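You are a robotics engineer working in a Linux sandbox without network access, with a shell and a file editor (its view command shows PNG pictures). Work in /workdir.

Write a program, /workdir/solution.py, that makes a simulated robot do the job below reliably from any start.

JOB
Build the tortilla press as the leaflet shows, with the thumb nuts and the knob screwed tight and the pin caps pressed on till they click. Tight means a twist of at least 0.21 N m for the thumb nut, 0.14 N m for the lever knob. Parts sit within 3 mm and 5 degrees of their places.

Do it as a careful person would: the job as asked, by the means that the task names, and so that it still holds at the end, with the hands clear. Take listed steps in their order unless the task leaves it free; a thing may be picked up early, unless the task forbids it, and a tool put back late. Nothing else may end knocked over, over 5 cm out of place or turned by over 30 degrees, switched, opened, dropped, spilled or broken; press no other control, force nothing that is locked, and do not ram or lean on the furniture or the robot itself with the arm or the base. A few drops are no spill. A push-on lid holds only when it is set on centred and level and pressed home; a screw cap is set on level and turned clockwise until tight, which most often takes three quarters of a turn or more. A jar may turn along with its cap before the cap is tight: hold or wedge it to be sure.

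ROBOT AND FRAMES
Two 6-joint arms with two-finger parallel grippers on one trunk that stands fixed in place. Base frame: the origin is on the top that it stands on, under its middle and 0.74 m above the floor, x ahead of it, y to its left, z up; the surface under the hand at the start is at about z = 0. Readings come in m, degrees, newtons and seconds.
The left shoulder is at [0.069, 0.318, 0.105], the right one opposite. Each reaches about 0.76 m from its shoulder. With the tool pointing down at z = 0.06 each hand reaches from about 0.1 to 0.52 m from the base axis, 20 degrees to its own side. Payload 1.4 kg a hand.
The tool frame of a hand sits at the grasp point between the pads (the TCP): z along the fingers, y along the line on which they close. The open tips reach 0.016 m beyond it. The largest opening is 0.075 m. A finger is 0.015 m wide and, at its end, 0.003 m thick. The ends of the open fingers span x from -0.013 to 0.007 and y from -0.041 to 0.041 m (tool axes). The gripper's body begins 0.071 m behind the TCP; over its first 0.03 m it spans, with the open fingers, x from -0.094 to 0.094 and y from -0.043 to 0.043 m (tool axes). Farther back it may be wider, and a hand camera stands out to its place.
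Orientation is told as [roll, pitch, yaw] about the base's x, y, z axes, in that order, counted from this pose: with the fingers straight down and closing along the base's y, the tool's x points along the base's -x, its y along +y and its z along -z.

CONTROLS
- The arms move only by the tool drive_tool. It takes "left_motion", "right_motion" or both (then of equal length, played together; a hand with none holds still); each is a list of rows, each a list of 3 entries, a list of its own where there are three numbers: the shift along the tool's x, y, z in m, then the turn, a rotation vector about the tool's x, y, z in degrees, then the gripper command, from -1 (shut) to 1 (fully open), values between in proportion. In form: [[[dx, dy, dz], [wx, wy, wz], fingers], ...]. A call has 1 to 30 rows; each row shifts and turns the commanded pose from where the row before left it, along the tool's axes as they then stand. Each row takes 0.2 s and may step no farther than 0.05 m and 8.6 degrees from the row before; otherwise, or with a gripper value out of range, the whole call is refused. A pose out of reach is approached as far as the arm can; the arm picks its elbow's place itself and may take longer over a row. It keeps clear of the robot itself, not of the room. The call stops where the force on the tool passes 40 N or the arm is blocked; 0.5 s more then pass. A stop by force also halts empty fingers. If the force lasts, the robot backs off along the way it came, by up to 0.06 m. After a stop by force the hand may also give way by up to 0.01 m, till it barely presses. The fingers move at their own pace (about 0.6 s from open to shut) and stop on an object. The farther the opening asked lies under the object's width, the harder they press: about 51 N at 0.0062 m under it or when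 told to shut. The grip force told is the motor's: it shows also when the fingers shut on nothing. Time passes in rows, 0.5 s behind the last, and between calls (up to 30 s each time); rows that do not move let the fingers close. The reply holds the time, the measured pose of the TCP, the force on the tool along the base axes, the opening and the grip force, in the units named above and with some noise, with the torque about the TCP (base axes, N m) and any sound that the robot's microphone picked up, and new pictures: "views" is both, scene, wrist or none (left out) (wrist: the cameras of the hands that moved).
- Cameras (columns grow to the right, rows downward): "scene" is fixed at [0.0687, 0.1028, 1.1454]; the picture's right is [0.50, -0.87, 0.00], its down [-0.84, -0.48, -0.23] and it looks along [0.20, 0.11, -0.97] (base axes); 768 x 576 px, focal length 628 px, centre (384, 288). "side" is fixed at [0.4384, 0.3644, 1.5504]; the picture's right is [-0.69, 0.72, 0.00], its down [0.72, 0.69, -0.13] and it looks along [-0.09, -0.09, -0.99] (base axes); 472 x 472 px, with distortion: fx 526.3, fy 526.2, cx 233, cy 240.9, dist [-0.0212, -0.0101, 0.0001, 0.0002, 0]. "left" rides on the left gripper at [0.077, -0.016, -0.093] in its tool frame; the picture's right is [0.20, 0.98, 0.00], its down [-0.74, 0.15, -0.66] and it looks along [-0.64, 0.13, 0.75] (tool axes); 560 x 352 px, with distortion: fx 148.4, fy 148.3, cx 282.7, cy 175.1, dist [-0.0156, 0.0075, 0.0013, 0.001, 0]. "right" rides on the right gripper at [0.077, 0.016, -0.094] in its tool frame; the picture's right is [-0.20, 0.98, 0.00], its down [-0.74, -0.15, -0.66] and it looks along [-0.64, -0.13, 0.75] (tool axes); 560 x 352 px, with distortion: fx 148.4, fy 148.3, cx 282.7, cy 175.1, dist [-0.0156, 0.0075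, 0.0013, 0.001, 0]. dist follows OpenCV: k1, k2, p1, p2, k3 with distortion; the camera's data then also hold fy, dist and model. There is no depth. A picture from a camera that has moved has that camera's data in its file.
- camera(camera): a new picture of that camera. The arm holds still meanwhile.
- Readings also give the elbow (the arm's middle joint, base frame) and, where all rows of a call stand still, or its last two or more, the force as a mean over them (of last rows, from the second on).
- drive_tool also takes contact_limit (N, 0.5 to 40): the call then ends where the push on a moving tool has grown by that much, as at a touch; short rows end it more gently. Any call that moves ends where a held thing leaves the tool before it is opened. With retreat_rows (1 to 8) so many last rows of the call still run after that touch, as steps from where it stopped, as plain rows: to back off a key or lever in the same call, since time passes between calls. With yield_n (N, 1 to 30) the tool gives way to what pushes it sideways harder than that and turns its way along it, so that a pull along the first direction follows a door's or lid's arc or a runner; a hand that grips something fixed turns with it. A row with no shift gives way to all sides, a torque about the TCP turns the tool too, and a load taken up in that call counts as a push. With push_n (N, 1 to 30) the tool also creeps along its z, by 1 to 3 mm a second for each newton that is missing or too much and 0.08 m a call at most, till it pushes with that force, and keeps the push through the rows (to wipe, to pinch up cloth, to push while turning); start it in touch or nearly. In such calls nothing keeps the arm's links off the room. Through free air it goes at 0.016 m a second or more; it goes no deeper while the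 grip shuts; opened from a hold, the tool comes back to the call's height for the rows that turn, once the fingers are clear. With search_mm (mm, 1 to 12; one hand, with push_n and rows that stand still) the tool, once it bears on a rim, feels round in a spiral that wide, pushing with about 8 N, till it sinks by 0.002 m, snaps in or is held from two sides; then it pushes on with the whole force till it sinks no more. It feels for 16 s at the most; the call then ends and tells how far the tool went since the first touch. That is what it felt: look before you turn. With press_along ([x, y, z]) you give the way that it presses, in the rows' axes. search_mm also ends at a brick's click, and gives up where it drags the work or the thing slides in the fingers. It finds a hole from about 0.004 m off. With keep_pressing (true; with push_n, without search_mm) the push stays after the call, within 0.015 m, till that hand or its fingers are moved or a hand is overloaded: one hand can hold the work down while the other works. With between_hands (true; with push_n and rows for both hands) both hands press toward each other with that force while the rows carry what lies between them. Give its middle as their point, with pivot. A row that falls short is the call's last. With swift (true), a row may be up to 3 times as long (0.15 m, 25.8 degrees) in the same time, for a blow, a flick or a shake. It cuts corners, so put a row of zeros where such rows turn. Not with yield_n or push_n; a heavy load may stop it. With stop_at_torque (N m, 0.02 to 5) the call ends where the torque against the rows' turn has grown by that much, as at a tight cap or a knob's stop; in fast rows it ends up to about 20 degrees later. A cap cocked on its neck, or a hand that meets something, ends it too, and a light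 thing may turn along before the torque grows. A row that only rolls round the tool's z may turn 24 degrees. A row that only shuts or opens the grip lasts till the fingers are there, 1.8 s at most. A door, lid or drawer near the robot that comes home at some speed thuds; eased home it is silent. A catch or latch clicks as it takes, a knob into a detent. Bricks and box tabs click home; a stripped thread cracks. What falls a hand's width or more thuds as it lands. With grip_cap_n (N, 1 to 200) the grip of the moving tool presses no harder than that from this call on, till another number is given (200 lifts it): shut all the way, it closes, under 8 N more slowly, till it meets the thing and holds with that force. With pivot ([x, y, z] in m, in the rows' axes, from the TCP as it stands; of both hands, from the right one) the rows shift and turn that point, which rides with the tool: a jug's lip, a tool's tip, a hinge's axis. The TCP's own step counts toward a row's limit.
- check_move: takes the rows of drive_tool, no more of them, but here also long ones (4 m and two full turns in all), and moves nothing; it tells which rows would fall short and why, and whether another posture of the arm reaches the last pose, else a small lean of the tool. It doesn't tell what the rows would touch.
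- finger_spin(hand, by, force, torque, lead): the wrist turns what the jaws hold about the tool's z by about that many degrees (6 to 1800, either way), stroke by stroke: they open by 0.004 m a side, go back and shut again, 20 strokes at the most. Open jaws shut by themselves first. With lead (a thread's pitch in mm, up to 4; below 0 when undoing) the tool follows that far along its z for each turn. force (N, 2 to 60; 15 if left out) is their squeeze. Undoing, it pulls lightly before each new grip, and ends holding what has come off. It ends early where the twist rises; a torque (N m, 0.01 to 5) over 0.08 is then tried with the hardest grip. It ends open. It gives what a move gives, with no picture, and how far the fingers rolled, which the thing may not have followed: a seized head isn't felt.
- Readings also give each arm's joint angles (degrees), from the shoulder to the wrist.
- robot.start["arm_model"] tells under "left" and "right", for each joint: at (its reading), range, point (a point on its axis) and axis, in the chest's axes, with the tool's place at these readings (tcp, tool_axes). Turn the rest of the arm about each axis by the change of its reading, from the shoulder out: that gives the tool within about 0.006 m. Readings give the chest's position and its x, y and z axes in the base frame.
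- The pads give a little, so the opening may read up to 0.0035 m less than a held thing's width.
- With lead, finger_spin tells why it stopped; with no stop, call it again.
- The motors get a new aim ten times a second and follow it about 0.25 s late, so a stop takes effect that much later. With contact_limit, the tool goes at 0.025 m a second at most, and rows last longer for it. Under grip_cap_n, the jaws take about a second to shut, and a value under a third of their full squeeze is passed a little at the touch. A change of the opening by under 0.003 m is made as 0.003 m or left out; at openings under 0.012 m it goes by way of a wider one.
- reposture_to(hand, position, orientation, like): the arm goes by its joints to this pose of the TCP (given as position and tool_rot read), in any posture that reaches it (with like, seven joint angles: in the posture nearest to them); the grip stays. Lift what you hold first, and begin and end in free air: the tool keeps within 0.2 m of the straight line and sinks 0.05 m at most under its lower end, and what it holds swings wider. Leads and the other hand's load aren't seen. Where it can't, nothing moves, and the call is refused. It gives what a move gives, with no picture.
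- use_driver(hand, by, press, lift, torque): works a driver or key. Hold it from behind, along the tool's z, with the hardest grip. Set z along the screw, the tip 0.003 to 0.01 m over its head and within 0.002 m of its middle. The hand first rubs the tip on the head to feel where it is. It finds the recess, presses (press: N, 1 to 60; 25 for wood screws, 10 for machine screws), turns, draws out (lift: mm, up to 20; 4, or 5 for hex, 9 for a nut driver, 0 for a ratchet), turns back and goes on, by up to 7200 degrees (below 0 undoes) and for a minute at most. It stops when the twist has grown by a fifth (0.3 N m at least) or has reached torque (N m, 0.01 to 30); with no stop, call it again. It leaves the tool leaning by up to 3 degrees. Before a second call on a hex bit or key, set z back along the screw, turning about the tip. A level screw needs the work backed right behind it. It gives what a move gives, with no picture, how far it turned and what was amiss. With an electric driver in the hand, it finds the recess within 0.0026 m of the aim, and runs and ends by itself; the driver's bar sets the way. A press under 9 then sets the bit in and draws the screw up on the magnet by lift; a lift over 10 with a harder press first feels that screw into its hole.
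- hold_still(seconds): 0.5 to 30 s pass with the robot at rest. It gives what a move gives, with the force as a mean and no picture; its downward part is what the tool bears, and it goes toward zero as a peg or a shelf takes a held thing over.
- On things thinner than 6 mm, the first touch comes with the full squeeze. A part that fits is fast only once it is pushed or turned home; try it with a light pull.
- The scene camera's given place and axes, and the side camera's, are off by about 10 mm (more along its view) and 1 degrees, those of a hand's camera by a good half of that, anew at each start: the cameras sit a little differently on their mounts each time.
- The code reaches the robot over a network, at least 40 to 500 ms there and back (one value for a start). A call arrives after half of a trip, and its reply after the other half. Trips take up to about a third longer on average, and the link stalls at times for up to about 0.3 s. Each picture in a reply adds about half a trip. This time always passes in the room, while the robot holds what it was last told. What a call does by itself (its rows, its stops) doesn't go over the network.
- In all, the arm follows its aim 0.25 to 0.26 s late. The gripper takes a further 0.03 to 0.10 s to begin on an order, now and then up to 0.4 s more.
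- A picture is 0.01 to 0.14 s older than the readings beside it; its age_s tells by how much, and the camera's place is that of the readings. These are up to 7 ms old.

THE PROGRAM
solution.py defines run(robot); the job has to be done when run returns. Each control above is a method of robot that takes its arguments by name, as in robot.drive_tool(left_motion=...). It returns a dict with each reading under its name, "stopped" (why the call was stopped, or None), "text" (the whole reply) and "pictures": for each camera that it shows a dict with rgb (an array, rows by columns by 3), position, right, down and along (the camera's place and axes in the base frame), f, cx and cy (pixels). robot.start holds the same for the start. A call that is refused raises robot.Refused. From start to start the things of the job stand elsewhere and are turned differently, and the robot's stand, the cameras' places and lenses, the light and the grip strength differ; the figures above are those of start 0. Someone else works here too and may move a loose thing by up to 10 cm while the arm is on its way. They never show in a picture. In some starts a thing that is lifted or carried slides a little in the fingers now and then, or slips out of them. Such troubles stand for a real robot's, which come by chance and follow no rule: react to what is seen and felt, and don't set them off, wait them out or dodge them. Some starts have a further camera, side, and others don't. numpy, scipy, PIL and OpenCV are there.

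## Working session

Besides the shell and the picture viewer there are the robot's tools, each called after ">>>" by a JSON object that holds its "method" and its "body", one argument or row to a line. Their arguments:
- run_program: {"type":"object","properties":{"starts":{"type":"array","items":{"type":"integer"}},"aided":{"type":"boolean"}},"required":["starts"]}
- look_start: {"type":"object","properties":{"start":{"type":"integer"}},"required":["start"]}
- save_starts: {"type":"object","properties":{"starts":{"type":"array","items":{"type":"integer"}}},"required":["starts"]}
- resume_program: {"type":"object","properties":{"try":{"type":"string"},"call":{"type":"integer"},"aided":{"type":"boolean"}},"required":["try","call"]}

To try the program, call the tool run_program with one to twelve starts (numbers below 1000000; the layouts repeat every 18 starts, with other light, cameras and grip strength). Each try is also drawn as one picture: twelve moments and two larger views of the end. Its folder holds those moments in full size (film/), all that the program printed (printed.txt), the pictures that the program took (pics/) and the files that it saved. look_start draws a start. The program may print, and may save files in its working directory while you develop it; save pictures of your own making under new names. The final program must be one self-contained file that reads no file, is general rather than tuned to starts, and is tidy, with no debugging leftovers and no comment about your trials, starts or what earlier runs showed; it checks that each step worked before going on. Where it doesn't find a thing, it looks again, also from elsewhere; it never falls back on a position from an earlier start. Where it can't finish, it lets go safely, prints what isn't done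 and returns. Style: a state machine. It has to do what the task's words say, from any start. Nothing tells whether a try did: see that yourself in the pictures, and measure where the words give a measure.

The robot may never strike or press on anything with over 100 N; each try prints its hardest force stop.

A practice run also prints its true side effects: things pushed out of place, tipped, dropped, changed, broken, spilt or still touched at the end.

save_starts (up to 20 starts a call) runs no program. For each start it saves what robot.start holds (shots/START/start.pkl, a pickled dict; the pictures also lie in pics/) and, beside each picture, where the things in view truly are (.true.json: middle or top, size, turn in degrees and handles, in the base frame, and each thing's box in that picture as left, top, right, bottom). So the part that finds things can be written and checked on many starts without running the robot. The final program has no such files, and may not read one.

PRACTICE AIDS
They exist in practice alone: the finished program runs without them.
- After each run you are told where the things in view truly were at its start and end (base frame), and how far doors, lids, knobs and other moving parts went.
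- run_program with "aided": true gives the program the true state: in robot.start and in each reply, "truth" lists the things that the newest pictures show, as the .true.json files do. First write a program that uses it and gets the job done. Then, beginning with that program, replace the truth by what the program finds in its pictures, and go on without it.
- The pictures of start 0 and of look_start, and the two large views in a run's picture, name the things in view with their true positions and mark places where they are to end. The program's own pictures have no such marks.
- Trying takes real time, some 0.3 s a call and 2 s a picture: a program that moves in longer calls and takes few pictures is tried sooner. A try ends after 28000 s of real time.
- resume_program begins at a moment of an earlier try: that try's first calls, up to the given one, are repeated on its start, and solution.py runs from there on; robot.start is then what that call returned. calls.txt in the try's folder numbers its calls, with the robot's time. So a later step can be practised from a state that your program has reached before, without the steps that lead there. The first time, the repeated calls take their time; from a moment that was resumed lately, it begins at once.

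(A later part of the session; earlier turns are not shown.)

View /workdir/runs/058_start134/ov0832_560.jpg

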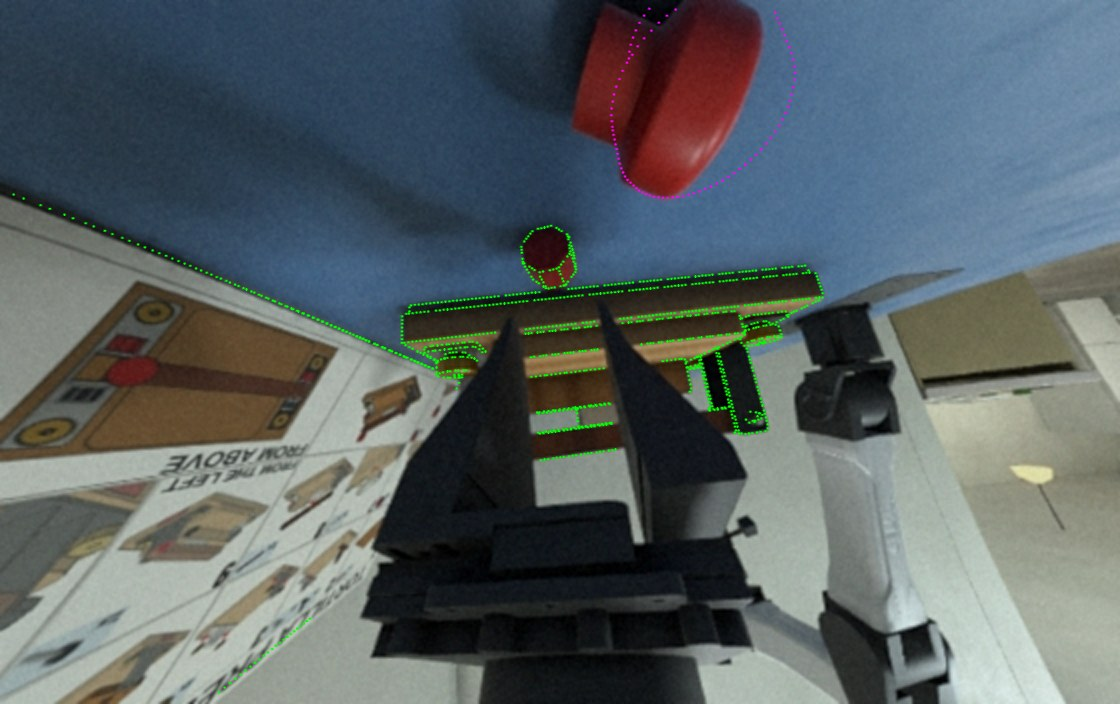

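View /workdir/runs/058_start134/ov0822_560.jpg

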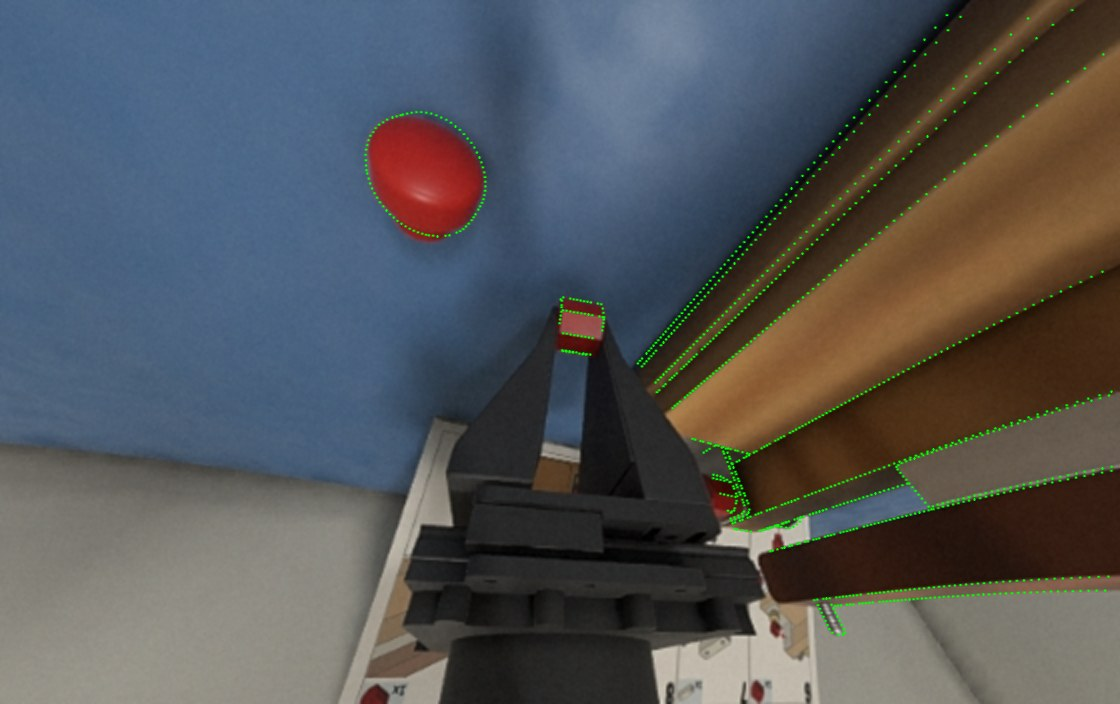

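```bash
cd /workdir; sed -n 275,286p src/s09_search.py; cat src/s10_plan.py
```

```text
            thing.seen_close |= norm(sight) < 0.3 and shown.mean() > 0.6
            self.tell_ends(picture, viewer, thing)
        return fit

    def tell_ends(self, picture, viewer, thing):
        """Weighs the marks that tell one end of a thing from the other; turns it round if they say so."""
        if thing.kind in TWO_ENDED and thing.proof < 5 * PROVEN:
            T, hidden = inv(viewer.pose) @ thing.pose, self.screen(viewer, [thing])
            thing.proof += (mouth_proof if thing.kind == "cap" else marks_proof)(picture, thing.kind, T, hidden)
            if thing.proof < -1:
                thing.rebase(TWICE[1])
                thing.proof = -thing.proof
# ---------------------------------------------------------------------------------------------
# Choosing hands, grips and places
# ---------------------------------------------------------------------------------------------

HOVER = 0.035
WIDE, NARROW = 0.014, 0.007
STROKE_STEP = 12
SNAP_FORCE = 18.0
FURTHER_RELAY = 12.0

# grip: the hand in the thing's frame. way: along which it leaves. place: where the thing goes.
Move = namedtuple("Move", "cost arm thing grip way place is_relay")
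Strokes = namedtuple("Strokes", "cost arm axis grip sweep")
Options = namedtuple("Options", "poses ways costs")


def cheapest(poses, ways, costs):
    """Keeps the cheapest option in each row."""
    rows, best = np.arange(len(costs)), costs.argmin(1)
    return Options(poses[rows, best], np.broadcast_to(ways, costs.shape + (3,))[rows, best], costs[rows, best])


def yielding(arm, qs, way):
    """A cost for how far beyond the hand, and how near the other shoulder, the aims lie that press along way."""
    aims = qs + joint_torques(qs, [(6, PINCH, way * SNAP_FORCE)]) * (1 / NM_PER_DEGREE + arm.joints.sag)
    lead = norm((chain(aims)[-1] - chain(qs)[-1])[:, :3, 3])
    centres, radii = arm.balls(aims, 0.03)
    gap = (norm(centres - arm.mount[:3, 3] * (1, -1, 1)) - radii).min(1)
    return 2 * (lead / 0.1) ** 2 + 5 * ramp(arm.slack(aims), 2, -4) + 3 * ramp(gap, 0.11, 0.04)


class Planner(Finder):
    def room(self, arm, opening, without, alone=False):
        """An empty hand's space with the other arm parked, or left out."""
        space, other = self.space(arm, opening, without, carrying=False), self.other(arm)
        space.other = None if alone else other.balls(self.parking(other), FULL_OPENING)
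        return space

    def rate_openings(self, arm, kind, without, poses, ways):
        """The costs of picks with the fingers opened wide, and with them opened only narrowly."""
        return [self.room(arm, HANDLING[kind].width + spare, without).rate(poses, ways, HOVER) + cost
                for spare, cost in ((WIDE, 0), (NARROW, 4))]

    def rate_picks(self, arm, thing, T, ask=False, tumbled=False):
        """For each grip, the best way to take a thing lying at T: from above, or about along the fingers."""
        how, without = HANDLING[thing.kind], [] if tumbled else [thing]
        grips, extras = map(np.array, zip(*(TUMBLED_GRIPS[thing.kind] if tumbled else how.grips)))
        poses = T @ how.turns @ grips[:, None]
        backs = unit(np.maximum(-poses[..., :3, 2], (-1, -1, 0.65)))
        poses, ways = np.concatenate([poses, poses], 1), np.concatenate([np.broadcast_to(Z, backs.shape), backs], 1)
        costs = np.minimum(*self.rate_openings(arm, thing.kind, without, poses, ways)) + 2 * (1 - ways[..., 2])
        if ask:
            space = self.room(arm, how.width + WIDE, without)
            costs[self.barred(space, poses, ways, costs + extras[:, None])] = np.inf
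        return cheapest(poses, ways, costs)

    def barred(self, space, poses, ways, costs):
        """Which picks to drop: those near an arm's foot, but for a few that the robot says it allows."""
        arm, near, allowed = space.arm, np.isfinite(costs), 0
        qs = arm.solve(raised(poses[near][:, None], (HOVER, HOVER / 2, 0), ways[near][:, None]))
        near[near.copy()] = np.minimum(space.zone_gap(qs[:, 0]), space.zone_gap(qs[:, -1])) < 0.022
        worth = near & (costs < costs[~near].min(initial=np.inf))
        for i in np.argsort(np.where(worth, costs, np.inf), None)[:min(worth.sum(), 30)]:
            i = np.unravel_index(i, costs.shape)
            for each in self.arms:
                self.park(each)
            if abs(arm.opening - space.opening) > 1 * MM:
                self.set_fingers(arm, space.opening)
            outward = unit(min(((poses[i] - mount)[:3, 3] * (1, 1, 0) for mount in MOUNTS.values()), key=norm))
            hover, grip = arm.solve(raised(raised(poses[i], (HOVER, 0), ways[i]), -0.003, outward))
            outside = space.nudged(hover, outward * 0.08)
            above = OVERLOOK + SWIVEL * outside[0] / 2
            approach = [*np.linspace(arm.q, above, 8)[1:], *np.linspace(above, outside, 8)[1:]]
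            if self.permits({arm: approach + [hover, grip]}):
                near[i], allowed = False, allowed + 1
                if allowed == 4:
                    break
        return near

    def rate_puts(self, arm, thing, T, pin=None):
        """For each grip, the best way to bring a thing to T.

        A close fit needs a bent elbow, and a cap the other hand on its pin.
        """
        how = HANDLING[thing.kind]
        poses, way = T @ how.seat_turns @ grip_poses(thing.kind)[:, None], T[:3, :3] @ how.way
        costs = self.room(arm, how.width + NARROW, [thing], pin).rate(poses, way, how.travel)
        good = np.isfinite(costs)
        if pin:
            costs[good] += self.rate_pairs(arm, poses[good], pin)[1].min(0, initial=np.inf)
        else:
            elbows = np.minimum(*(arm.solve(raised(poses[good], far, way))[:, 2] for far in (0, how.travel)))
            costs[good] += 8 * ramp(elbows, *((-35, -62) if thing.kind in SWIVELLING else (-48, -66))) ** 2
        return cheapest(poses, way, costs)

    def rate_holds(self, arm, thing):
        """The ways to take hold of a pin's head or a cap where it sits."""
        space = self.room(arm, HANDLING[thing.kind].width + WIDE, [thing], alone=True)
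        poses = thing.pose @ ANY_ROLL @ np.array([grip.pose for grip in HOLDS[thing.kind]])[:, None]
        costs = space.rate(poses, -poses[..., :3, 2], HOVER)
        return poses[np.isfinite(costs)], costs[np.isfinite(costs)]

    def rate_pairs(self, arm, poses, pin):
        """The other hand's holds on a pin, and the cost of each with each of this hand's poses at the cap."""
        other, way = self.other(arm), pin.pose[:3, 1]
        if not len(poses) or arm.side * way[1] > 0:
            return [], np.zeros((0, len(poses)))
        holds, costs = self.rate_holds(other, pin)
        if not len(holds):
            return [], np.zeros((0, len(poses)))
        qs, other_qs = arm.solve(poses), other.solve(holds)
        balls, (others, radii) = arm.balls(qs, 0.03), other.balls(other_qs, 0.03)
        gaps = np.array([ball_clearance(*balls, centres, radii) for centres in others])
        costs = (costs + yielding(other, other_qs, -way))[:, None] + yielding(arm, qs, way)
        return holds, np.where(gaps > 0.004, costs + 3 * ramp(gaps, 0.025, 0) ** 2, np.inf)

    def plan_move(self, things, T, pin=None):
        """The best move of one of things to T, or else to a place from which it can go on to T."""
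        puts = {arm: self.rate_puts(arm, things[0], T, pin) for arm in self.arms}
        picks = {(thing, arm): self.rate_picks(arm, thing, thing.pose, ask=True)
                 for thing in things for arm in self.arms}
        move = min((self.join(arm, thing, picks[thing, arm], puts[arm]) for thing, arm in picks),
                   key=lambda move: move.cost)
        if move.cost > 4 + min(options.costs.min() for options in puts.values()):
            for thing in things:
                relay = self.plan_relay(thing, {arm: picks[thing, arm] for arm in self.arms}, puts)
                move = relay if relay and relay.cost + 2 < move.cost else move
        if move.cost > 100:
            raise Trouble(f"no grip takes the {things[0].kind} to its place")
        return move

    def join(self, arm, thing, picks, puts):
        costs = picks.costs + puts.costs + grip_costs(thing.kind)
        i = costs.argmin()
        grip = inv(thing.pose) @ picks.poses[i]
        return Move(costs[i], arm, thing, grip, picks.ways[i], puts.poses[i] @ inv(grip), False)

    def plan_regrip(self, thing):
        """The best grip on a part where it sits."""
        picks = {arm: self.rate_picks(arm, thing, thing.pose) for arm in self.arms}
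        move = min((self.join(arm, thing, picks[arm], picks[arm]) for arm in self.arms), key=lambda move: move.cost)
        if move.cost > 100:
            raise Trouble(f"no hand can take the {thing.kind} again")
        return move

    def vacant_spots(self, thing):
        """Poses at which a thing could lie on the table, and how far from everything else."""
        cells = grid(np.arange(80) * 0.01, np.arange(-100, 100) * 0.01, [0.005])
        gaps = np.minimum((self.walls - cells @ WALL_WAYS.T).min(1), cells[:, 0])
        for shape, T in [(t.shape, t.pose) for t in self.things if t is not thing] + [(STAND, np.eye(4))]:
            for height in (0, 0.03):
                gaps = np.minimum(gaps, shape_distance(shape, apply(inv(T), cells + Z * height)))
        random = np.random.default_rng(len(self.belief.frames) + int(self.reply["t"]))
        spots = stands(random.uniform((0.05, -0.7, 0), (0.62, 0.7, 360), (12000, 3))) @ GUISES[thing.kind][0].lying
        spans = zip(thing.shape.low[:2], thing.shape.high[:2])
        body = grid(*(np.linspace(a, b, 2 + int((b - a) / 0.02)) for a, b in spans), [0])
        i, j = np.moveaxis(np.rint(apply(spots, body)[..., :2] / 0.01).astype(int), -1, 0)
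        room = gaps.reshape(80, 200)[np.clip(i, 0, 79), np.clip(j + 100, 0, 199)].min(1)
        return spots[room > 0.015], room[room > 0.015]

    def plan_relay(self, thing, picks, puts):
        """A move to a free place on the table, where some hand can take the thing anew."""
        spots, room = self.vacant_spots(thing)
        puts = {arm: options._replace(costs=np.minimum(options.costs, options.costs.min() + FURTHER_RELAY))
                for arm, options in puts.items()}
        turns = HANDLING[thing.kind].turns
        poses = turns[turns[:, 2, 2] > 0.99][::1 + len(turns) // 12] @ grip_poses(thing.kind)[:, None]
        spots, room = (values[:300000 // poses[..., 0, 0].size] for values in (spots, room))
        first, second = [], []
        for arm in self.arms:
            into, tools = inv(arm.foot.pose), spots[:, None, None] @ poses
            slack = np.minimum(*(arm.slack(unchain(into @ shift(z=z) @ tools) - arm.joints.offsets)
                                 for z in (0, HOVER)))
            costs = 2 * ramp(slack.max(2), 12, 0) ** 2 + 1e3 * (slack.max(2) < 3) + grip_costs(thing.kind)
            first.append((costs + picks[arm].costs).min(1))
            second.append((costs + puts[arm].costs).min(1))
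        extras = 2 * ramp(room, 0.045, 0.01) ** 2 + 2 * norm(spots[:, :3, 3] - thing.centre)
        hopes = np.min(first, 0) + np.min(second, 0) + extras
        best = None
        for i in np.argsort(hopes)[:25]:
            if hopes[i] > (best.cost - 0.7 if best else 100):
                break
            there = {arm: self.rate_picks(arm, thing, spots[i]) for arm in self.arms}
            move = min((self.join(arm, thing, picks[arm], there[arm]) for arm in self.arms), key=lambda m: m.cost)
            cost = move.cost + extras[i] + min(self.join(arm, thing, there[arm], puts[arm]).cost for arm in self.arms)
            if cost < (best.cost if best else 100):
                best = move._replace(cost=cost, is_relay=True)
        return best

    def plan_set_down(self, arm):
        """The move that puts what a hand holds upright on a free place near by, if there is one."""
        thing, how = arm.held, HANDLING[arm.held.kind]
        spots, room = self.vacant_spots(thing)
        costs = 2 * ramp(room, 0.045, 0.01) ** 2 + 5 * norm(spots[:, :3, 3] - thing.centre)
        poses = spots[:, None] @ how.turns[::1 + len(how.turns) // 12] @ inv(thing.local)
        costs = np.where((arm.slack(arm.solve(poses)) > 8) & (poses[..., 2, 2] < -0.4), costs[:, None], np.inf)
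        likeliest = costs.argsort(None)[:300]
        poses, costs = poses.reshape(-1, 4, 4)[likeliest], costs.ravel()[likeliest]
        costs += self.room(arm, how.width + WIDE, [thing]).rate(poses, Z, HOVER)
        if np.isfinite(costs).any():
            return Move(costs.min(), arm, thing, inv(thing.local), Z, poses[costs.argmin()] @ thing.local, True)
        return None

    def plan_righting(self, thing):
        """The best grip on a part that has tumbled."""
        moves = []
        for arm in self.arms:
            poses, ways, costs = self.rate_picks(arm, thing, thing.pose, ask=True, tumbled=True)
            costs = costs + 2 * (1 + poses[:, 2, 2]) + [grip.cost for grip in TUMBLED_GRIPS[thing.kind]]
            i = costs.argmin()
            moves.append(Move(costs[i], arm, thing, inv(thing.pose) @ poses[i], ways[i], thing.pose, True))
        move = min(moves, key=lambda move: move.cost)
        if move.cost > 100:
            raise Trouble(f"no hand can take the tumbled {thing.kind}")
        return move

    def plan_hand_over(self, arm):
        """A posture in which a hand offers its part, and the grip by which the other hand can take it there."""
        thing, other, how = arm.held, self.other(arm), HANDLING[arm.held.kind]
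        random, poses = np.random.default_rng(int(self.reply["t"])), np.tile(shift(), (6000, 1, 1))
        poses[:, :3, :3] = Rotation.from_quat(random.normal(size=(len(poses), 4))).as_matrix()
        poses[:, :3, 3] = random.uniform((0.22, -0.12, 0.12), (0.45, 0.12, 0.26), (len(poses), 3))
        qs = arm.solve(poses)
        qs = qs[arm.slack(qs) > 10][:300]
        qs = qs[self.space(arm).clearance(qs) > 0.03]
        grips = how.turns @ grip_poses(thing.kind)[:, None]
        in_reach = other.slack(other.solve((arm.frames(qs)[-1] @ thing.local)[:, None, None] @ grips)) > 8
        plans = []
        for q in qs[np.argsort(-in_reach.sum((1, 2)))[:40]]:
            with arm.supposing(q):
                poses, space = thing.pose @ grips, self.space(other, how.width + WIDE, [thing])
                costs = space.rate(poses, -poses[..., :3, 2], HOVER) + 3 * grip_costs(thing.kind)[:, None]
                plans.append((costs.min(), q, grips.reshape(-1, 4, 4)[costs.argmin()]))
        cost, q, grip = min(plans, key=lambda plan: plan[0], default=(np.inf, None, None))
        if cost > 100:
            raise Trouble(f"the hands cannot pass the {thing.kind} over")
        return q, grip

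    def plan_strokes(self, thing, T):
        """The hand and grip that can turn a part at its seat T farthest in one stroke."""
        plans = []
        for arm in self.arms:
            axes, grips = T @ turn(2, -np.arange(0, 360, STROKE_STEP)), grip_poses(thing.kind)
            space = self.room(arm, HANDLING[thing.kind].width + WIDE, [thing])
            poses = axes @ grips[:, None]
            costs = space.rate(poses, Z, 0.02)
            costs[np.isfinite(costs)] += 3 * (space.zone_gap(arm.solve(poses[np.isfinite(costs)])) < 0.02)
            for limit, extra in ((2.6, 0), (6, 10)):
                runs = np.stack([np.roll(costs < limit, -k, 1) for k in range(len(axes))], -1).cumprod(-1).sum(-1)
                for grip, run, cost in zip(grips, runs, grip_costs(thing.kind)):
                    sweep = min(run.max() - 1, 15) * STROKE_STEP
                    if sweep > 0:
                        start = (run.argmax() + (run.max() - 1 - sweep // STROKE_STEP) // 2) % len(axes)
                        plans.append(Strokes(200 / sweep + cost + extra, arm, axes[start], grip, sweep))
        if not plans:
            raise Trouble(f"no hand can turn the {thing.kind}")
        return min(plans, key=lambda plan: plan.cost)
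```

```bash
cd /workdir; grep -nE "knob|STATE" runs/056_start134/log.txt | grep -nE "FORGET|SCAN found \[\(|MOVED|knob NO|STATE" | cut -c1-200 | sed -n 1,200p | grep -B2 -A1 -E "FORGET knob|knob MOVED|knob NO|\('knob" | head -60; sed -n 1,60p src/s04_belief.py | head -5; grep -n "class Thing" -A62 src/s04_belief.py
```

```text
69:1197:[530 1419s] STATE choose hinge cap
74:1235:[539 1447s] STATE fetch hinge cap
75:1241:[543 1453s]    see knob NO 0.01/144 d [ 0.1 -0.2  0.1 -0.  -0.   0. ] sd [0.45 0.58 0.4  0.13 0.12 0.22] 0.03s
76:1245:[543 1453s] STATE choose hinge cap
77:1255:[544 1453s] STATE fetch hinge cap
78:1259:[546 1457s]    see knob NO 0.00/152 d [ 0. -0.  0. -0. -0.  0.] sd [0.42 0.48 0.36 0.12 0.11 0.21] 0.02s
79:1275:[556 1480s] STATE fit hinge cap
--
81:1385:[608 1611s] STATE tick_off hinge cap
82:1388:[609 1613s] STATE choose wear pad
83:1392:[610 1613s]    see knob NO 0.01/31 d [ 0.  0.  0. -0.  0. -0.] sd [0.24 0.15 0.28 0.07 0.08 0.19] 0.04s
84:1393:[610 1613s] FORGET knob [402.45  35.52  17.16]
85:1397:[610 1613s] STATE fetch wear pad
--
94:1511:[665 1744s] STATE fetch lever
95:1526:[676 1772s] STATE set_down lever
96:1531:[679 1778s]    see knob NO 0.10/136 d [-1.  -0.1  0.1 -0.   0.   0. ] sd [0.72 0.64 0.51 0.16 0.16 0.22] 0.06s
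97:1532:[679 1778s] FORGET knob [369.75  25.45  17.15]
98:1542:[685 1790s] STATE choose lever
--
104:1722:[766 1983s] STATE review lever pin
105:1735:[770 1992s] STATE choose lever pin
106:1738:[771 1992s] SCAN found [('knob', [370.0, 26.0])] missing [] 0.7s
107:1740:[771 1992s] STATE fetch lever pin
# ---------------------------------------------------------------------------------------------
# What is believed: a tree of frames under one Kalman filter
# ---------------------------------------------------------------------------------------------

TWO_ENDED, PROVEN = ("base", "plate", "lever", "cap"), 4.0
106:class Thing(Frame):
107-    """A part of some kind, lying in the guise numbered lie on its floor: the table (None) or a board.
108-
109-    proof counts the marks seen that tell its one end from the other, and lie_proofs those for each
110-    of its guises, if it may have tumbled.
111-    """
112-
113-    proof, lie, floor, lie_proofs, seen_close = 0.0, 0, None, None, False
114-
115-    def __init__(self, belief, kind):
116-        super().__init__(belief, None, shift(), spread(0.01, 0.01))
117-        self.kind = kind
118-        if kind == "leaflet":
119-            self.roughness = spread(4, 1)
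120-
121-    @property
122-    def shape(self):
123-        return SHAPES[self.kind]
124-
125-    @property
126-    def guise(self):
127-        return GUISES[self.kind][self.lie]
128-
129-    @property
130-    def ends_unsure(self):
131-        return self.kind in TWO_ENDED and self.proof < PROVEN
132-
133-    @property
134-    def lie_unsure(self):
135-        return self.lie_proofs is not None and np.diff(np.sort(self.lie_proofs))[-1] < 2 * PROVEN
136-
137-    def doubt_lie(self, doubted=True):
138-        count = len(GUISES[self.kind])
139-        self.lie_proofs = np.zeros(count) if doubted and count > 1 else None
140-
141-    @property
142-    def centre(self):
143-        return apply(self.pose, self.shape.middle)
144-
145-    def looseness(self, mm, degrees, axes=None):
146-        """The covariance of shifts and turns along axes (the room's if None) about its middle."""
147-        axes = pose(None, self.centre) if axes is None else axes
148-        A = adjoint(inv(self.pose) @ axes)
149-        covariance = A @ spread(mm, degrees) @ A.T
150-        if self.kind in ("nut", "knob"):
151-            covariance[5] = covariance[:, 5] = 0
152-        return covariance
153-
154-
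```

```bash
cd /workdir; sed -n 1197,1280p runs/056_start134/log.txt | cut -c1-230; grep -n "knob" runs/056_start134/log.txt | sed -n 1,200p | awk -F: '$1<1300' | tail -12 | cut -c1-170; ls runs/056_start134 | grep -E "ov05(43|46|4[0-9]|5[0-9])"
```

```text
[530 1419s] STATE choose hinge cap
[531 1419s]    see base OK 0.55/847 d [-0.2  0.1 -0.   0.  -0.  -0. ] sd [0.34 0.27 0.34 0.09 0.1  0.09] 0.13s
[531 1419s]    see rest OK 0.59/64 d [ 0. -0. -0.  0. -0.  0.] sd [0.25 0.19 0.27 0.07 0.08 0.17] 0.04s
[531 1419s]    see pin OK 0.56/53 d [-0. -0. -0.  0.  0. -0.] sd [0.26 0.23 0.27 0.07 0.08 0.19] 0.04s
[531 1419s]    see knob OK 0.71/31 d [ 0.  0. -0.  0. -0. -0.] sd [0.25 0.15 0.3  0.07 0.08 0.19] 0.03s
[531 1419s]    see cap OK 0.49/26 0.47/25 0.47/25 d [0. 0. 0. 0. 0. 0.] sd [0.24 0.19 0.31 0.07 0.08 0.67] 0.15s
[531 1419s]    see cap OK 0.61/15 0.63/21 0.63/27 d [ 0.  -0.   0.  -0.  -0.  -0.1] sd [0.41 0.3  0.29 0.07 0.08 1.83] 0.10s
[531 1419s]    see leaflet OK 0.75/261 d [ 0.1  0.   0.   0.   0.  -0. ] sd [4.07 4.08 4.03 1.01 1.   1.02] 0.08s
[531 1419s] SCAN found [] missing [] 0.9s
[532 1425s] drive_tool r n=22 p=[ 282.13 -343.11  335.99] lag=[2.94 2.38 4.18] dq=[ 1.05  0.62 -1.25  0.14 -0.78  1.07] F=[1.9, 1.6, 0.6] M=[-0.01, -0.15, -0.11] w=75.0/0.1   head pan, tilt: [23.0, 59.7]
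[533 1432s] drive_tool l n=26 p=[507.53 162.38  85.7 ] lag=[1.52 2.19 1.93] dq=[ 0.12  0.03 -0.25 -0.32  0.55 -0.25] F=[-3.2, 1.3, -1.5] M=[-0.01, -0.07, 0.02] w=74.8/0.0   head pan, tilt: [23.0, 59.7]
[534 1432s] picture left crept 0.1 
[534 1432s]    see base OK 0.56/610 d [ 0.3  0.3  0.1  0.1 -0.  -0.1] sd [0.18 0.27 0.34 0.12 0.11 0.1 ] 0.07s
[534 1432s]    see lever OK 0.57/76 d [-0.   0.2  0.1  0.   0.  -0. ] sd [0.37 0.47 0.55 0.12 0.11 0.1 ] 0.03s
[534 1432s]    see knob OK 0.63/65 d [ 0.1 -0.1  0.1 -0.   0.   0. ] sd [0.26 0.3  0.28 0.11 0.11 0.2 ] 0.03s
[534 1432s]    see cap OK 0.51/108 0.52/105 0.52/106 d [ 0.1 -0.1  0.1 -0.   0.  -0.1] sd [0.2  0.29 0.25 0.11 0.11 0.64] 0.18s
[534 1432s]    see cap OK 0.48/78 0.49/79 0.49/79 d [-0.1 -0.1  0.1 -0.  -0.  -0.3] sd [0.27 0.33 0.3  0.11 0.11 1.53] 0.09s
[534 1432s]    see leaflet OK 0.78/141 d [-0.1 -0.1 -0.   0.  -0.  -0. ] sd [4.07 4.09 4.04 1.01 1.   1.02] 0.06s
[534 1432s] SCAN found [] missing [] 0.6s
[535 1435s] drive_tool l n=5 p=[498.02 199.79  90.1 ] lag=[-0.4  -0.49 -3.34] dq=[-0.26  0.68 -0.28 -0.11  0.58 -0.49] F=[1.7, -0.1, 0.6] M=[0.1, 0.03, -0.04] w=74.8/0.2   head pan, tilt: [23.0, 59.7]
[536 1436s] picture left crept 0.1 
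[536 1436s]    see base OK 0.45/610 d [ 0.4  0.8  0.2  0.1 -0.  -0.1] sd [0.19 0.32 0.24 0.1  0.1  0.12] 0.07s
[536 1436s]    see lever OK 0.46/74 d [-0.  -0.4 -0.2 -0.  -0.   0. ] sd [0.39 0.62 0.57 0.1  0.1  0.11] 0.03s
[536 1436s]    see pad NO 0.33/15 d [-0.   0.  -0.1  0.   0.  -0. ] sd [0.69 0.37 0.57 0.1  0.11 0.18] 0.03s
[536 1436s]    see knob OK 0.63/59 d [ 0.2 -0.1 -0.  -0.  -0.   0. ] sd [0.31 0.32 0.28 0.1  0.11 0.2 ] 0.03s
[536 1436s]    see cap OK 0.52/44 0.53/47 0.53/47 d [ 0. -0. -0.  0. -0. -0.] sd [0.27 0.31 0.24 0.09 0.11 0.63] 0.12s
[536 1436s]    see leaflet OK 0.71/143 d [-0.1 -0.1 -0.   0.  -0.  -0. ] sd [4.07 4.09 4.03 1.01 1.   1.02] 0.07s
[536 1436s] SCAN found [] missing [] 0.5s
[537 1442s] drive_tool l n=26 p=[120.37 638.71 220.08] lag=[-0.31 -0.42 -4.86] dq=[ 0.16 -0.1   1.46 -1.21 -0.44  0.52] F=[-0.4, -5.1, -4.8] M=[0.1, 0.02, -0.06] w=74.8/0.1   head pan, tilt: [23.0, 59.7]
[538 1446s] drive_tool r n=19 p=[502.26  61.03  59.03] lag=[3.4  0.54 7.62] dq=[-0.07  0.31 -2.16  0.99 -0.32  0.19] F=[-0.9, -1.6, 1.2] M=[-0.1, 0.08, 0.04] w=75.0/0.1   head pan, tilt: [23.0, 59.7]
[539 1447s] picture right crept 0.3 
[539 1447s]    see base OK 0.56/1079 d [ 1.7  1.3 -0.7 -0.1 -0.1 -0.2] sd [0.35 0.46 0.24 0.12 0.1  0.12] 0.11s
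[539 1447s]    see knob OK 0.56/173 d [ 1.1  0.7  0.4 -0.1 -0.   0.2] sd [0.21 0.24 0.19 0.11 0.11 0.2 ] 0.03s
[539 1447s]    see cap OK 0.55/93 0.56/92 0.56/92 d [ 0.1  0.2  0.1  0.  -0.   0.1] sd [0.26 0.22 0.17 0.11 0.11 0.59] 0.20s
[539 1447s]    see cap OK 0.46/66 0.47/66 0.47/66 d [-0.1  0.2 -0.   0.   0.   0. ] sd [0.26 0.35 0.27 0.1  0.11 1.45] 0.08s
[539 1447s]    see leaflet OK 0.46/170 d [-0.1  0.2 -0.   0.  -0.   0. ] sd [4.07 4.09 4.04 1.01 1.   1.02] 0.08s
[539 1447s] SCAN found [] missing [] 0.6s
[539 1447s] MOVE right 7.51  [360.02  83.16  11.28] way [0. 0. 1.] grip [   0.   -8.    8. -107.  107.   35.] 3.8s
[539 1447s] STATE fetch hinge cap
[540 1451s] drive_tool r n=7 p=[360.93  76.3   52.64] lag=[ 2.16  0.67 -2.22] dq=[-0.1   0.01  0.69 -1.32 -0.03 -0.34] F=[3.5, 2.5, -1.0] M=[0.03, 0.03, 0.08] w=36.0/0.0   head pan, tilt: [23.0, 59.7]
[541 1452s] picture right crept 10.2 
[542 1452s] picture right crept 3.7 
[543 1453s] picture right crept 0.2 
[543 1453s]    see base OK 0.55/804 d [ 1.4  1.2 -0.4 -0.1 -0.1 -0.1] sd [0.28 0.54 0.26 0.12 0.1  0.13] 0.11s
[543 1453s]    see knob NO 0.01/144 d [ 0.1 -0.2  0.1 -0.  -0.   0. ] sd [0.45 0.58 0.4  0.13 0.12 0.22] 0.03s
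[543 1453s]    see cap OK 0.32/46 d [ 0.1  1.  -0.1  0.  -0.   0.4] sd [0.43 0.55 0.37 0.13 0.12 1.42] 0.03s
[543 1453s]    see cap MOVED 0.01/91 0.04/92 0.53/94 d [-12.7   2.1  -0.2   0.    0.    0.9] sd [0.26 0.86 0.4  0.21 0.21 2.06] 0.15s
[543 1453s]    see leaflet OK 0.66/147 d [-0.   0.2  0.1  0.  -0.   0. ] sd [4.07 4.12 4.04 1.01 1.01 1.02] 0.09s
[543 1453s] STATE choose hinge cap
[544 1453s]    see base OK 0.60/935 d [ 0.  0. -0. -0. -0.  0.] sd [0.26 0.19 0.29 0.07 0.08 0.07] 0.13s
[544 1453s]    see rest OK 0.59/64 d [ 0. -0. -0. -0. -0.  0.] sd [0.25 0.19 0.27 0.07 0.08 0.17] 0.04s
[544 1453s]    see pad OK 0.71/91 d [ 0.  0. -0.  0.  0. -0.] sd [0.3  0.17 0.33 0.07 0.08 0.16] 0.03s
[544 1453s]    see pin OK 0.55/55 d [ 0. -0. -0. -0.  0. -0.] sd [0.25 0.22 0.26 0.07 0.08 0.19] 0.03s
[544 1453s]    see cap OK 0.43/23 0.48/23 0.52/23 d [ 0.1 -0.9  0.2 -0.   0.   0.1] sd [0.45 0.7  0.41 0.19 0.19 2.02] 0.14s
[544 1453s]    see cap OK 0.36/20 0.49/34 0.49/36 d [ 0.  -0.   0.  -0.  -0.  -0.1] sd [0.32 0.25 0.27 0.07 0.08 1.4 ] 0.10s
[544 1453s]    see leaflet OK 0.77/381 d [ 0.1  0.   0.  -0.  -0.   0. ] sd [4.06 4.07 4.02 1.01 1.   1.01] 0.08s
[544 1453s] SCAN found [] missing [] 0.9s
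[544 1453s] MOVE right 7.5  [348.02  87.51  11.33] way [0. 0. 1.] grip [   0.   -8.    8. -107.  107.   35.] 1.2s
[544 1453s] STATE fetch hinge cap
[545 1456s] drive_tool r n=2 p=[345.98  79.6   51.77] lag=[-0.42  0.12 -2.96] dq=[ 0.04  0.22  0.32 -0.42  0.02 -0.02] F=[-0.3, 0.5, -0.5] M=[0.03, 0.01, 0.04] w=36.0/0.1   head pan, tilt: [23.0, 59.7]
[546 1457s] picture right crept 0.0 
[546 1457s]    see base OK 0.55/855 d [ 0.   0.2 -0.4 -0.  -0.   0. ] sd [0.26 0.44 0.24 0.11 0.09 0.12] 0.10s
[546 1457s]    see knob NO 0.00/152 d [ 0. -0.  0. -0. -0.  0.] sd [0.42 0.48 0.36 0.12 0.11 0.21] 0.02s
[546 1457s]    see cap OK 0.45/47 d [ 0.   0.4 -0.   0.  -0.   0.2] sd [0.4  0.41 0.32 0.12 0.11 1.33] 0.03s
[546 1457s]    see cap OK 0.49/95 0.50/97 0.50/96 d [ 0.1  0.1 -0.1  0.   0.  -0.5] sd [0.22 0.59 0.34 0.21 0.2  1.45] 0.15s
[546 1457s]    see leaflet OK 0.63/156 d [-0.   0.1  0.1  0.  -0.   0. ] sd [4.06 4.1  4.04 1.01 1.   1.02] 0.08s
[547 1461s] drive_tool r n=14 p=[348.11  80.89  47.97] lag=[2.07 1.41 0.34] dq=[ 0.03  0.56 -1.    0.55 -0.25 -0.24] F=[0.1, 0.0, 0.2] M=[0.04, 0.04, -0.02] w=36.0/0.0   head pan, tilt: [23.0, 59.7]
[548 1464s] drive_tool r n=14 p=[346.02  79.7   48.85] lag=[ 0.37 -0.19  1.14] dq=[-0.    0.35 -0.91  0.58 -0.31 -0.01] F=[0.0, 0.6, -0.3] M=[0.02, 0.01, -0.01] w=36.0/0.1   head pan, tilt: [23.0, 59.7]
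[549 1465s] picture right crept 0.1 
[549 1465s]    see cap OK 0.49/85 0.51/97 0.50/84 d [ 0.5  0.1 -0.1  0.   0.  -0.1] sd [0.26 0.57 0.35 0.21 0.21 1.21] 0.15s
[550 1466s] drive_tool r n=4 p=[346.26  80.04  26.07] lag=[ 0.56 -0.1   3.43] dq=[-0.03  0.06 -1.19  1.02 -0.36 -0.04] F=[0.8, 0.7, 1.3] M=[-0.03, 0.04, -0.03] w=36.0/0.1   head pan, tilt: [23.0, 59.7]
[551 1470s] drive_tool r n=14 p=[346.78  80.52  19.55] lag=[ 0.88  0.67 -0.12] dq=[ 0.01  0.5  -1.02  0.41 -0.37 -0.06] F=[0.7, 0.0, 0.8] M=[-0.01, -0.02, -0.01] w=36.0/0.0   head pan, tilt: [23.0, 59.7]
[552 1473s] drive_tool r n=14 p=[344.84  79.64  18.66] lag=[-0.92 -0.43 -0.92] dq=[-0.02  0.43 -0.71  0.29 -0.14 -0.08] F=[-0.3, 0.5, -0.9] M=[0.03, 0.02, 0.01] w=36.0/0.1   head pan, tilt: [23.0, 59.7]
[553 1476s] drive_tool r n=14 p=[345.93  79.99  18.28] lag=[ 0.08 -0.03 -1.22] dq=[-0.03  0.7  -0.95  0.46 -0.19 -0.01] F=[0.2, 0.5, 0.1] M=[-0.01, 0.02, -0.07] w=36.0/0.1   head pan, tilt: [23.0, 59.7]
[554 1478s] drive_tool r n=2 p=[346.07  79.82  18.5 ] lag=[-0.18  0.09 -0.04] dq=[ 0.03  0.65 -0.92  0.45 -0.26 -0.05] F=[0.9, 0.9, 0.4] M=[0.01, -0.01, 0.01] w=21.2/58.7 {'grip_cap_n': 200}  head pan, tilt: [23.0, 59.7]
[555 1480s] drive_tool r n=6 p=[345.33  79.81  49.97] lag=[-1.09 -0.03 -3.37] dq=[ 0.07  0.81 -0.33 -0.1  -0.19  0.02] F=[1.3, 1.4, -0.3] M=[0.01, -0.01, 0.0] w=21.2/59.2   head pan, tilt: [23.0, 59.7]
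[556 1480s] picture right crept 0.2 
[556 1480s]    see cap OK 0.43/57 0.43/56 0.44/55 d [-0.   0.3  0.3 -0.1 -0.   0. ] sd [0.28 0.62 0.32 1.28 0.69 0.71] 0.11s
[556 1480s] STATE fit hinge cap
[557 1485s] drive_tool r n=21 p=[ 281.25 -342.77  332.83] lag=[ 2.04  3.87 -0.81] dq=[ 1.54  0.28 -0.11 -0.38 -1.24  1.13] F=[0.5, 0.1, 2.6] M=[0.05, 0.05, 0.05] w=21.2/58.7   head pan, tilt: [23.0, 59.7]
[558 1489s] drive_tool l n=14 p=[466.28 314.54  94.95] lag=[-2.15  0.34  1.99] dq=[ 0.12 -0.58  0.49 -0.33  0.29 -0.01] F=[1.6, 2.8, 1.2] M=[0.03, 0.1, -0.04] w=35.8/0.1   head pan, tilt: [23.0, 59.7]
[559 1490s] picture left crept 0.4 
[559 1490s]    see base OK 0.59/1937 0.59/1929 0.59/1930 d [-0.7  0.1 -0.2  0.1  0.1 -0. ] sd [0.19 0.18 0.2  0.09 0.08 0.07] 0.71s
[559 1490s]    see pin OK 0.45/69 d [ 0.3  0.8 -0.1 -0.1  0.7 -0.1] sd [0.28 0.39 0.51 0.61 3.72 0.5 ] 0.04s
811:[343 935s]    see knob OK 0.74/117 d [0. 0. 0. 0. 0. 0.] sd [0.16 0.15 0.23 0.08 0.11 0.26] 0.03s
823:[344 935s]    see knob OK 0.68/32 d [ 0.  0. -0.  0. -0.  0.] sd [0.27 0.16 0.32 0.07 0.08 0.26] 0.03s
835:[346 938s]    see knob OK 0.74/117 d [-0. -0.  0.  0. -0.  0.] sd [0.15 0.14 0.21 0.08 0.11 0.26] 0.03s
977:[434 1197s]    see knob OK 0.70/32 d [ 0.  0. -0.  0. -0.  0.] sd [0.26 0.16 0.31 0.07 0.08 0.24] 0.04s
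1022:[455 1243s]    see knob OK 0.71/32 d [ 0.  0. -0.  0. -0. -0.] sd [0.26 0.16 0.31 0.07 0.08 0.2 ] 0.02s
1118:[494 1331s]    see knob OK 0.43/31 d [ 0.  0. -0.  0. -0. -0.] sd [0.26 0.16 0.3  0.07 0.08 0.2 ] 0.02s
1201:[531 1419s]    see knob OK 0.71/31 d [ 0.  0. -0.  0. -0. -0.] sd [0.25 0.15 0.3  0.07 0.08 0.19] 0.03s
1211:[534 1432s]    see knob OK 0.63/65 d [ 0.1 -0.1  0.1 -0.   0.   0. ] sd [0.26 0.3  0.28 0.11 0.11 0.2 ] 0.03s
1221:[536 1436s]    see knob OK 0.63/59 d [ 0.2 -0.1 -0.  -0.  -0.   0. ] sd [0.31 0.32 0.28 0.1  0.11 0.2 ] 0.03s
1229:[539 1447s]    see knob OK 0.56/173 d [ 1.1  0.7  0.4 -0.1 -0.   0.2] sd [0.21 0.24 0.19 0.11 0.11 0.2 ] 0.03s
1241:[543 1453s]    see knob NO 0.01/144 d [ 0.1 -0.2  0.1 -0.  -0.   0. ] sd [0.45 0.58 0.4  0.13 0.12 0.22] 0.03s
1259:[546 1457s]    see knob NO 0.00/152 d [ 0. -0.  0. -0. -0.  0.] sd [0.42 0.48 0.36 0.12 0.11 0.21] 0.02s
ov0543_560.jpg
ov0544_768.jpg
ov0546_560.jpg
ov0549_560.jpg
ov0556_560.jpg
ov0559_560.jpg
```

```bash
cd /workdir; cat src/s06_space.py; cat dev/replay.py; ls runs/056_start134 | grep -E "^cp0(4|5)"
```

```text
# ---------------------------------------------------------------------------------------------
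# Keeping clear of things
# ---------------------------------------------------------------------------------------------

SIGHT = 0.04
ROOMY = 0.015
JOINT_PACE = np.array([1.6, 1.6, 1.3, 1, 1, 1])
WALL_WAYS = np.array([X, Y, -Y])
LINK_BALL_COUNT = sum(map(len, LINK_BALLS.values()))


def shape_distance(shape, points):
    """How far points, given in a shape's frame, lie outside its boxes."""
    nearest = np.full(len(points), np.inf)
    for middle, half, rounding in shape.boxes:
        x, y, z = (np.abs(points - middle) - half + (rounding, rounding, 0)).T
        flat = np.hypot(np.maximum(x, 0), np.maximum(y, 0)) + np.minimum(np.maximum(x, y), 0) - rounding
        outside = np.hypot(np.maximum(flat, 0), np.maximum(z, 0))
        nearest = np.minimum(nearest, outside + np.minimum(np.maximum(flat, z), 0))
    return nearest


def shape_clearance(shape, T, centres, radii):
    """The gap between a shape at T and each of a stack of ball sets, up to SIGHT."""
    gaps = np.full(len(centres), SIGHT)
    local = apply(inv(T), centres)
    beyond = np.abs(local - shape.middle) - (shape.high - shape.low) / 2
    sets, balls = np.nonzero(np.maximum(np.maximum(beyond[..., 0], beyond[..., 1]), beyond[..., 2])
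                             < radii + SIGHT)
    np.minimum.at(gaps, sets, shape_distance(shape, local[sets, balls]) - radii[balls])
    return gaps


class Space:
    """What one arm has to keep clear of.

    solids: (shape, pose) pairs. load: the (shape, pose in the hand) of what is carried.
    walls: how far they stand along WALL_WAYS. other: the other arm's balls.
    """

    def __init__(self, arm, opening, solids, walls, other=None, load=None):
        self.arm, self.opening, self.walls, self.other, self.load = arm, opening, walls, other, load
        self.solids = solids + [(STAND, np.eye(4))]
        self.skeleton = np.vstack([apply(T, shape.skeleton) for shape, T in self.solids])

    def clearance(self, qs):
        parts = np.array_split(qs, 1 + len(qs) // 250)
        return np.concatenate([self.some_clearance(part) for part in parts if len(part)] + [[]])

    def some_clearance(self, qs):
        centres, radii = self.arm.balls(qs, self.opening)
        gaps = np.full(len(qs), SIGHT)
        if self.load:
            shape, seat = self.load
            held = self.arm.frames(qs)[-1] @ seat
            load, none = apply(held, shape.skeleton), np.zeros(len(shape.skeleton))
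            centres, radii = np.concatenate([centres, load], 1), np.r_[radii, none]
            gaps = shape_clearance(STAND, np.eye(4), load, none + ROOMY)
            offsets = self.skeleton - apply(held, shape.middle)[:, None]
            sets, points = np.nonzero((offsets ** 2).sum(-1) < (shape.radius + SIGHT) ** 2)
            local = np.einsum("ni,nij->nj", offsets[sets, points], held[sets, :3, :3]) + shape.middle
            np.minimum.at(gaps, sets, shape_distance(shape, local))
        gaps = np.minimum(gaps, (centres[..., 2] - radii).min(1))
        gaps = np.minimum(gaps, (self.walls - centres @ WALL_WAYS.T - radii[:, None]).min((1, 2)))
        low, high = centres.min((0, 1)) - 0.1, centres.max((0, 1)) + 0.1
        for shape, T in self.solids:
            middle = apply(T, shape.middle)
            if norm(middle - np.clip(middle, low, high)) < shape.radius:
                first = 2 if shape is STAND else 0
                gaps = np.minimum(gaps, shape_clearance(shape, T, centres[:, first:], radii[first:]))
        far_balls = slice(LINK_BALL_COUNT, None)
        for i in range(4):
            own = norm(centres[:, far_balls] - centres[:, i:i + 1]) - radii[far_balls] - radii[i]
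            gaps = np.minimum(gaps, own.min(1))
        if self.other:
            gaps = np.minimum(gaps, ball_clearance(centres, radii, *self.other))
        return gaps

    def zone_gap(self, qs):
        """How far the hand, where it is read to be, keeps from the zones round the arms' feet."""
        balls = self.arm.hand_balls(self.opening)[len(PALM_BALLS):]
        centres = apply(self.arm.as_read(qs), balls[:, :3])
        return np.min([shape_clearance(FOOT_ZONE, mount, centres, balls[:, 3]) for mount in MOUNTS.values()], 0)

    def rate(self, poses, ways, length):
        """A cost for standing at each of poses and leaving it along its way; inf if impossible."""
        distances = (0, 0.004, length / 2, length)
        stops = raised(poses.reshape(-1, 1, 4, 4), distances, np.reshape(ways, (-1, 1, 3)))
        qs = self.arm.solve(stops)
        slack = self.arm.slack(qs).min(1)
        slack[np.nan_to_num(np.abs(np.diff(qs, axis=1)).max((1, 2))) > 30] = -99
        costs = np.full(len(stops), np.inf)
        good = np.flatnonzero(slack > 1.5)
        gaps = self.clearance(qs[good].reshape(-1, 6)).reshape(len(good), len(distances))
        cramped = 3 * (1 - np.minimum(gaps[:, 1:].min(1) / 0.008, 1)) ** 2
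        strained = 2 * (1 - np.minimum(slack[good] / 10, 1)) ** 2 + 0.3 * (qs[good, 0, 5] / 90) ** 2
        barred = 5 * ramp(np.minimum(self.zone_gap(qs[good, 0]), self.zone_gap(qs[good, -1])), 0.02, -0.015)
        costs[good] = np.where(gaps.min(1) > 0.3 * MM, cramped + strained + barred, np.inf)
        for mishap in self.arm.mishaps:
            errors = inv(mishap) @ stops[:, 0]
            costs += 3 * ramp(norm(errors[:, :3, 3]), 0.09, 0.04) * ramp(np.trace(errors, axis1=1, axis2=2), 3.7, 4)
        return costs.reshape(poses.shape[:-2])

    def nudged(self, q, way):
        """Joint angles near q with the hand shifted by about way."""
        low, high = self.arm.limits
        for _ in range(3):
            J = body_jacobian(q) * np.r_[1, 1, 1, 0.05, 0.05, 0.05][:, None]
            J[:, (q > high - 3) | (q < low + 3)] = 0
            wanted = np.r_[way @ chain(q)[-1][:3, :3] / 3, 0, 0, 0]
            q = q + np.linalg.solve(J.T @ J + 2e-7 * np.eye(6), J.T @ wanted)
            q = np.clip(q, low + 2, high - 2)
        return q

    def route(self, start, goal):
        """A list of joint angles from start to goal through free air, or None."""
        ends = np.array([start, goal])
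        end_gaps, end_zone_gaps = self.clearance(ends) - 0.5 * MM, self.zone_gap(ends) - 1 * MM
        end_points = self.arm.frames(ends)[-1][:, :3, 3]
        if end_gaps[1] < -1.5 * MM:
            return None

        def passable(qs, margin):
            away = norm(self.arm.frames(qs)[-1][:, None, :3, 3] - end_points)
            return ((self.clearance(qs) >= np.minimum((end_gaps + 0.12 * away).min(1), margin))
                    & (self.zone_gap(qs) >= np.minimum((end_zone_gaps + 0.2 * away).min(1), margin + 0.01)))

        line = start + np.outer((0, 0.15, 0.35, 0.5, 0.65, 0.85, 1), goal - start)
        nodes = [self.nudged(q, Z * height) for q in line for height in (0.025, 0.055, 0.09, 0.14, 0.2)]
        nodes += [self.nudged(q, np.r_[aside, height]) for q in ends[np.minimum(end_gaps, end_zone_gaps) < ROOMY]
                  for far in (0.045, 0.1) for aside in disc(far, corners=8) for height in (0.006, 0.04)]
        random = np.random.default_rng(0)
        for margin, extra in ((ROOMY, 0), (ROOMY / 2, 60), (ROOMY / 3, 200), (ROOMY / 6, 200), (ROOMY / 20, 0)):
            scattered = np.array(nodes)[random.integers(len(nodes), size=extra)]
            scattered = scattered + random.normal(0, 1, (extra, 6)) * (12, 12, 12, 18, 18, 25)
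            vias = np.vstack([nodes, scattered[self.arm.slack(scattered) > 2]])
            path = self.search(np.vstack([ends, vias[passable(vias, margin)]]),
                               lambda qs: passable(qs, margin).all())
            if path is not None:
                return path
        return None

    def search(self, nodes, passable):
        """The shortest passable way from the first node to the second; edges are tried lazily."""
        heights = self.arm.frames(nodes)[-1][:, 2, 3]
        lengths = norm((nodes[:, None] - nodes) * JOINT_PACE)
        costs = lengths ** 1.1 * (1 + (8 if self.load else 1) * np.maximum.outer(heights, heights)) + 15
        tried = np.zeros(costs.shape, bool)
        for _ in range(150):
            before = dijkstra(costs, indices=0, return_predecessors=True)[1]
            if before[1] < 0:
                return None
            order = [1]
            while order[0] != 0:
                order.insert(0, before[order[0]])
            for a, b in zip(order, order[1:]):
                if not tried[a, b]:
                    tried[a, b] = tried[b, a] = True
                    if not passable(np.linspace(nodes[a], nodes[b], int(lengths[a, b] / 2) + 3)):
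                        costs[a, b] = costs[b, a] = 0
                        break
            else:
                return nodes[order]
        return None


def ball_clearance(centres, radii, others, other_radii):
    """The gap between each of a stack of ball sets and one further set, up to SIGHT."""
    gaps = np.full(len(centres), SIGHT)
    low = (others - other_radii[:, None]).min(0) - SIGHT
    high = (others + other_radii[:, None]).max(0) + SIGHT
    sets, balls = np.nonzero(norm(centres - np.clip(centres, low, high)) < radii)
    if len(sets):
        between_balls = cdist(centres[sets, balls], others) - other_radii
        np.minimum.at(gaps, sets, between_balls.min(1) - radii[balls])
    return gaps


from t_s2 import *
def views(run):
    vs=sorted(glob.glob(f'/workdir/runs/{run}/view*.pkl'))
    fs=sorted((f for f in glob.glob(f'/workdir/runs/{run}/pics/*.png') if '/000_' not in f),key=lambda f:int(os.path.basename(f).split('_')[0]))
    return {int(v[-8:-4]):(v,f) for v,f in zip(vs,fs)}
def load_view(vf):
    v=pickle.load(open(vf[0],'rb')); d=dict(v['data']); d['rgb']=cv2.imread(vf[1])[...,::-1].copy(); return v,Picture(d)
def load_cp(run,call):
    class U(pickle.Unpickler):
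        def persistent_load(s,i): return Fake(None) if i=='robot' else globals()[i[6:]]
    f=[f for f in sorted(glob.glob(f'/workdir/runs/{run}/cp*.pkl')) if int(os.path.basename(f)[2:6])<=call][-1]
    j=U(open(f,'rb')).load()[1]
    for a in j.arms:
        if 'stops' not in vars(a): a.stops=np.array([a.low,a.high])
    return j
def rig_at(run,call,vs=None):
    "the last checkpoint before a view, with arms and things set as they were at that view"
    vs=vs or views(run); call=max(c for c in vs if c<=call); v,p=load_view(vs[call]); job=load_cp(run,call)
    pool=job.things+job.missing; job.things=[]
    for k,T,fitted in v['things']:
        t=min((t for t in pool if t.kind==k),key=lambda t:norm(t.pose[:3,3]-T[:3,3])); pool.remove(t); job.things.append(t); t.want=T
    job.missing=pool
    for a in job.arms:
        q,a.width,C,H,held=v['arms'][a.name]; a.joints.move_to(q); a.aim=q; a.opening=a.width; a.hand.local=inv(a.tool.pose)@H; a.camera.local=inv(H)@C
        a.held=None if held is None else job.things[held]
        if a.held: a.held.parent=a.hand
    for t in sorted(job.things,key=lambda t:t.parent is not None): t.local=t.want if t.parent is None else inv(t.parent.pose)@t.want
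    return job,v,p
cp0432_1196.00.pkl
cp0433_1197.10.pkl
cp0454_1243.40.pkl
cp0489_1318.90.pkl
cp0530_1419.20.pkl
```

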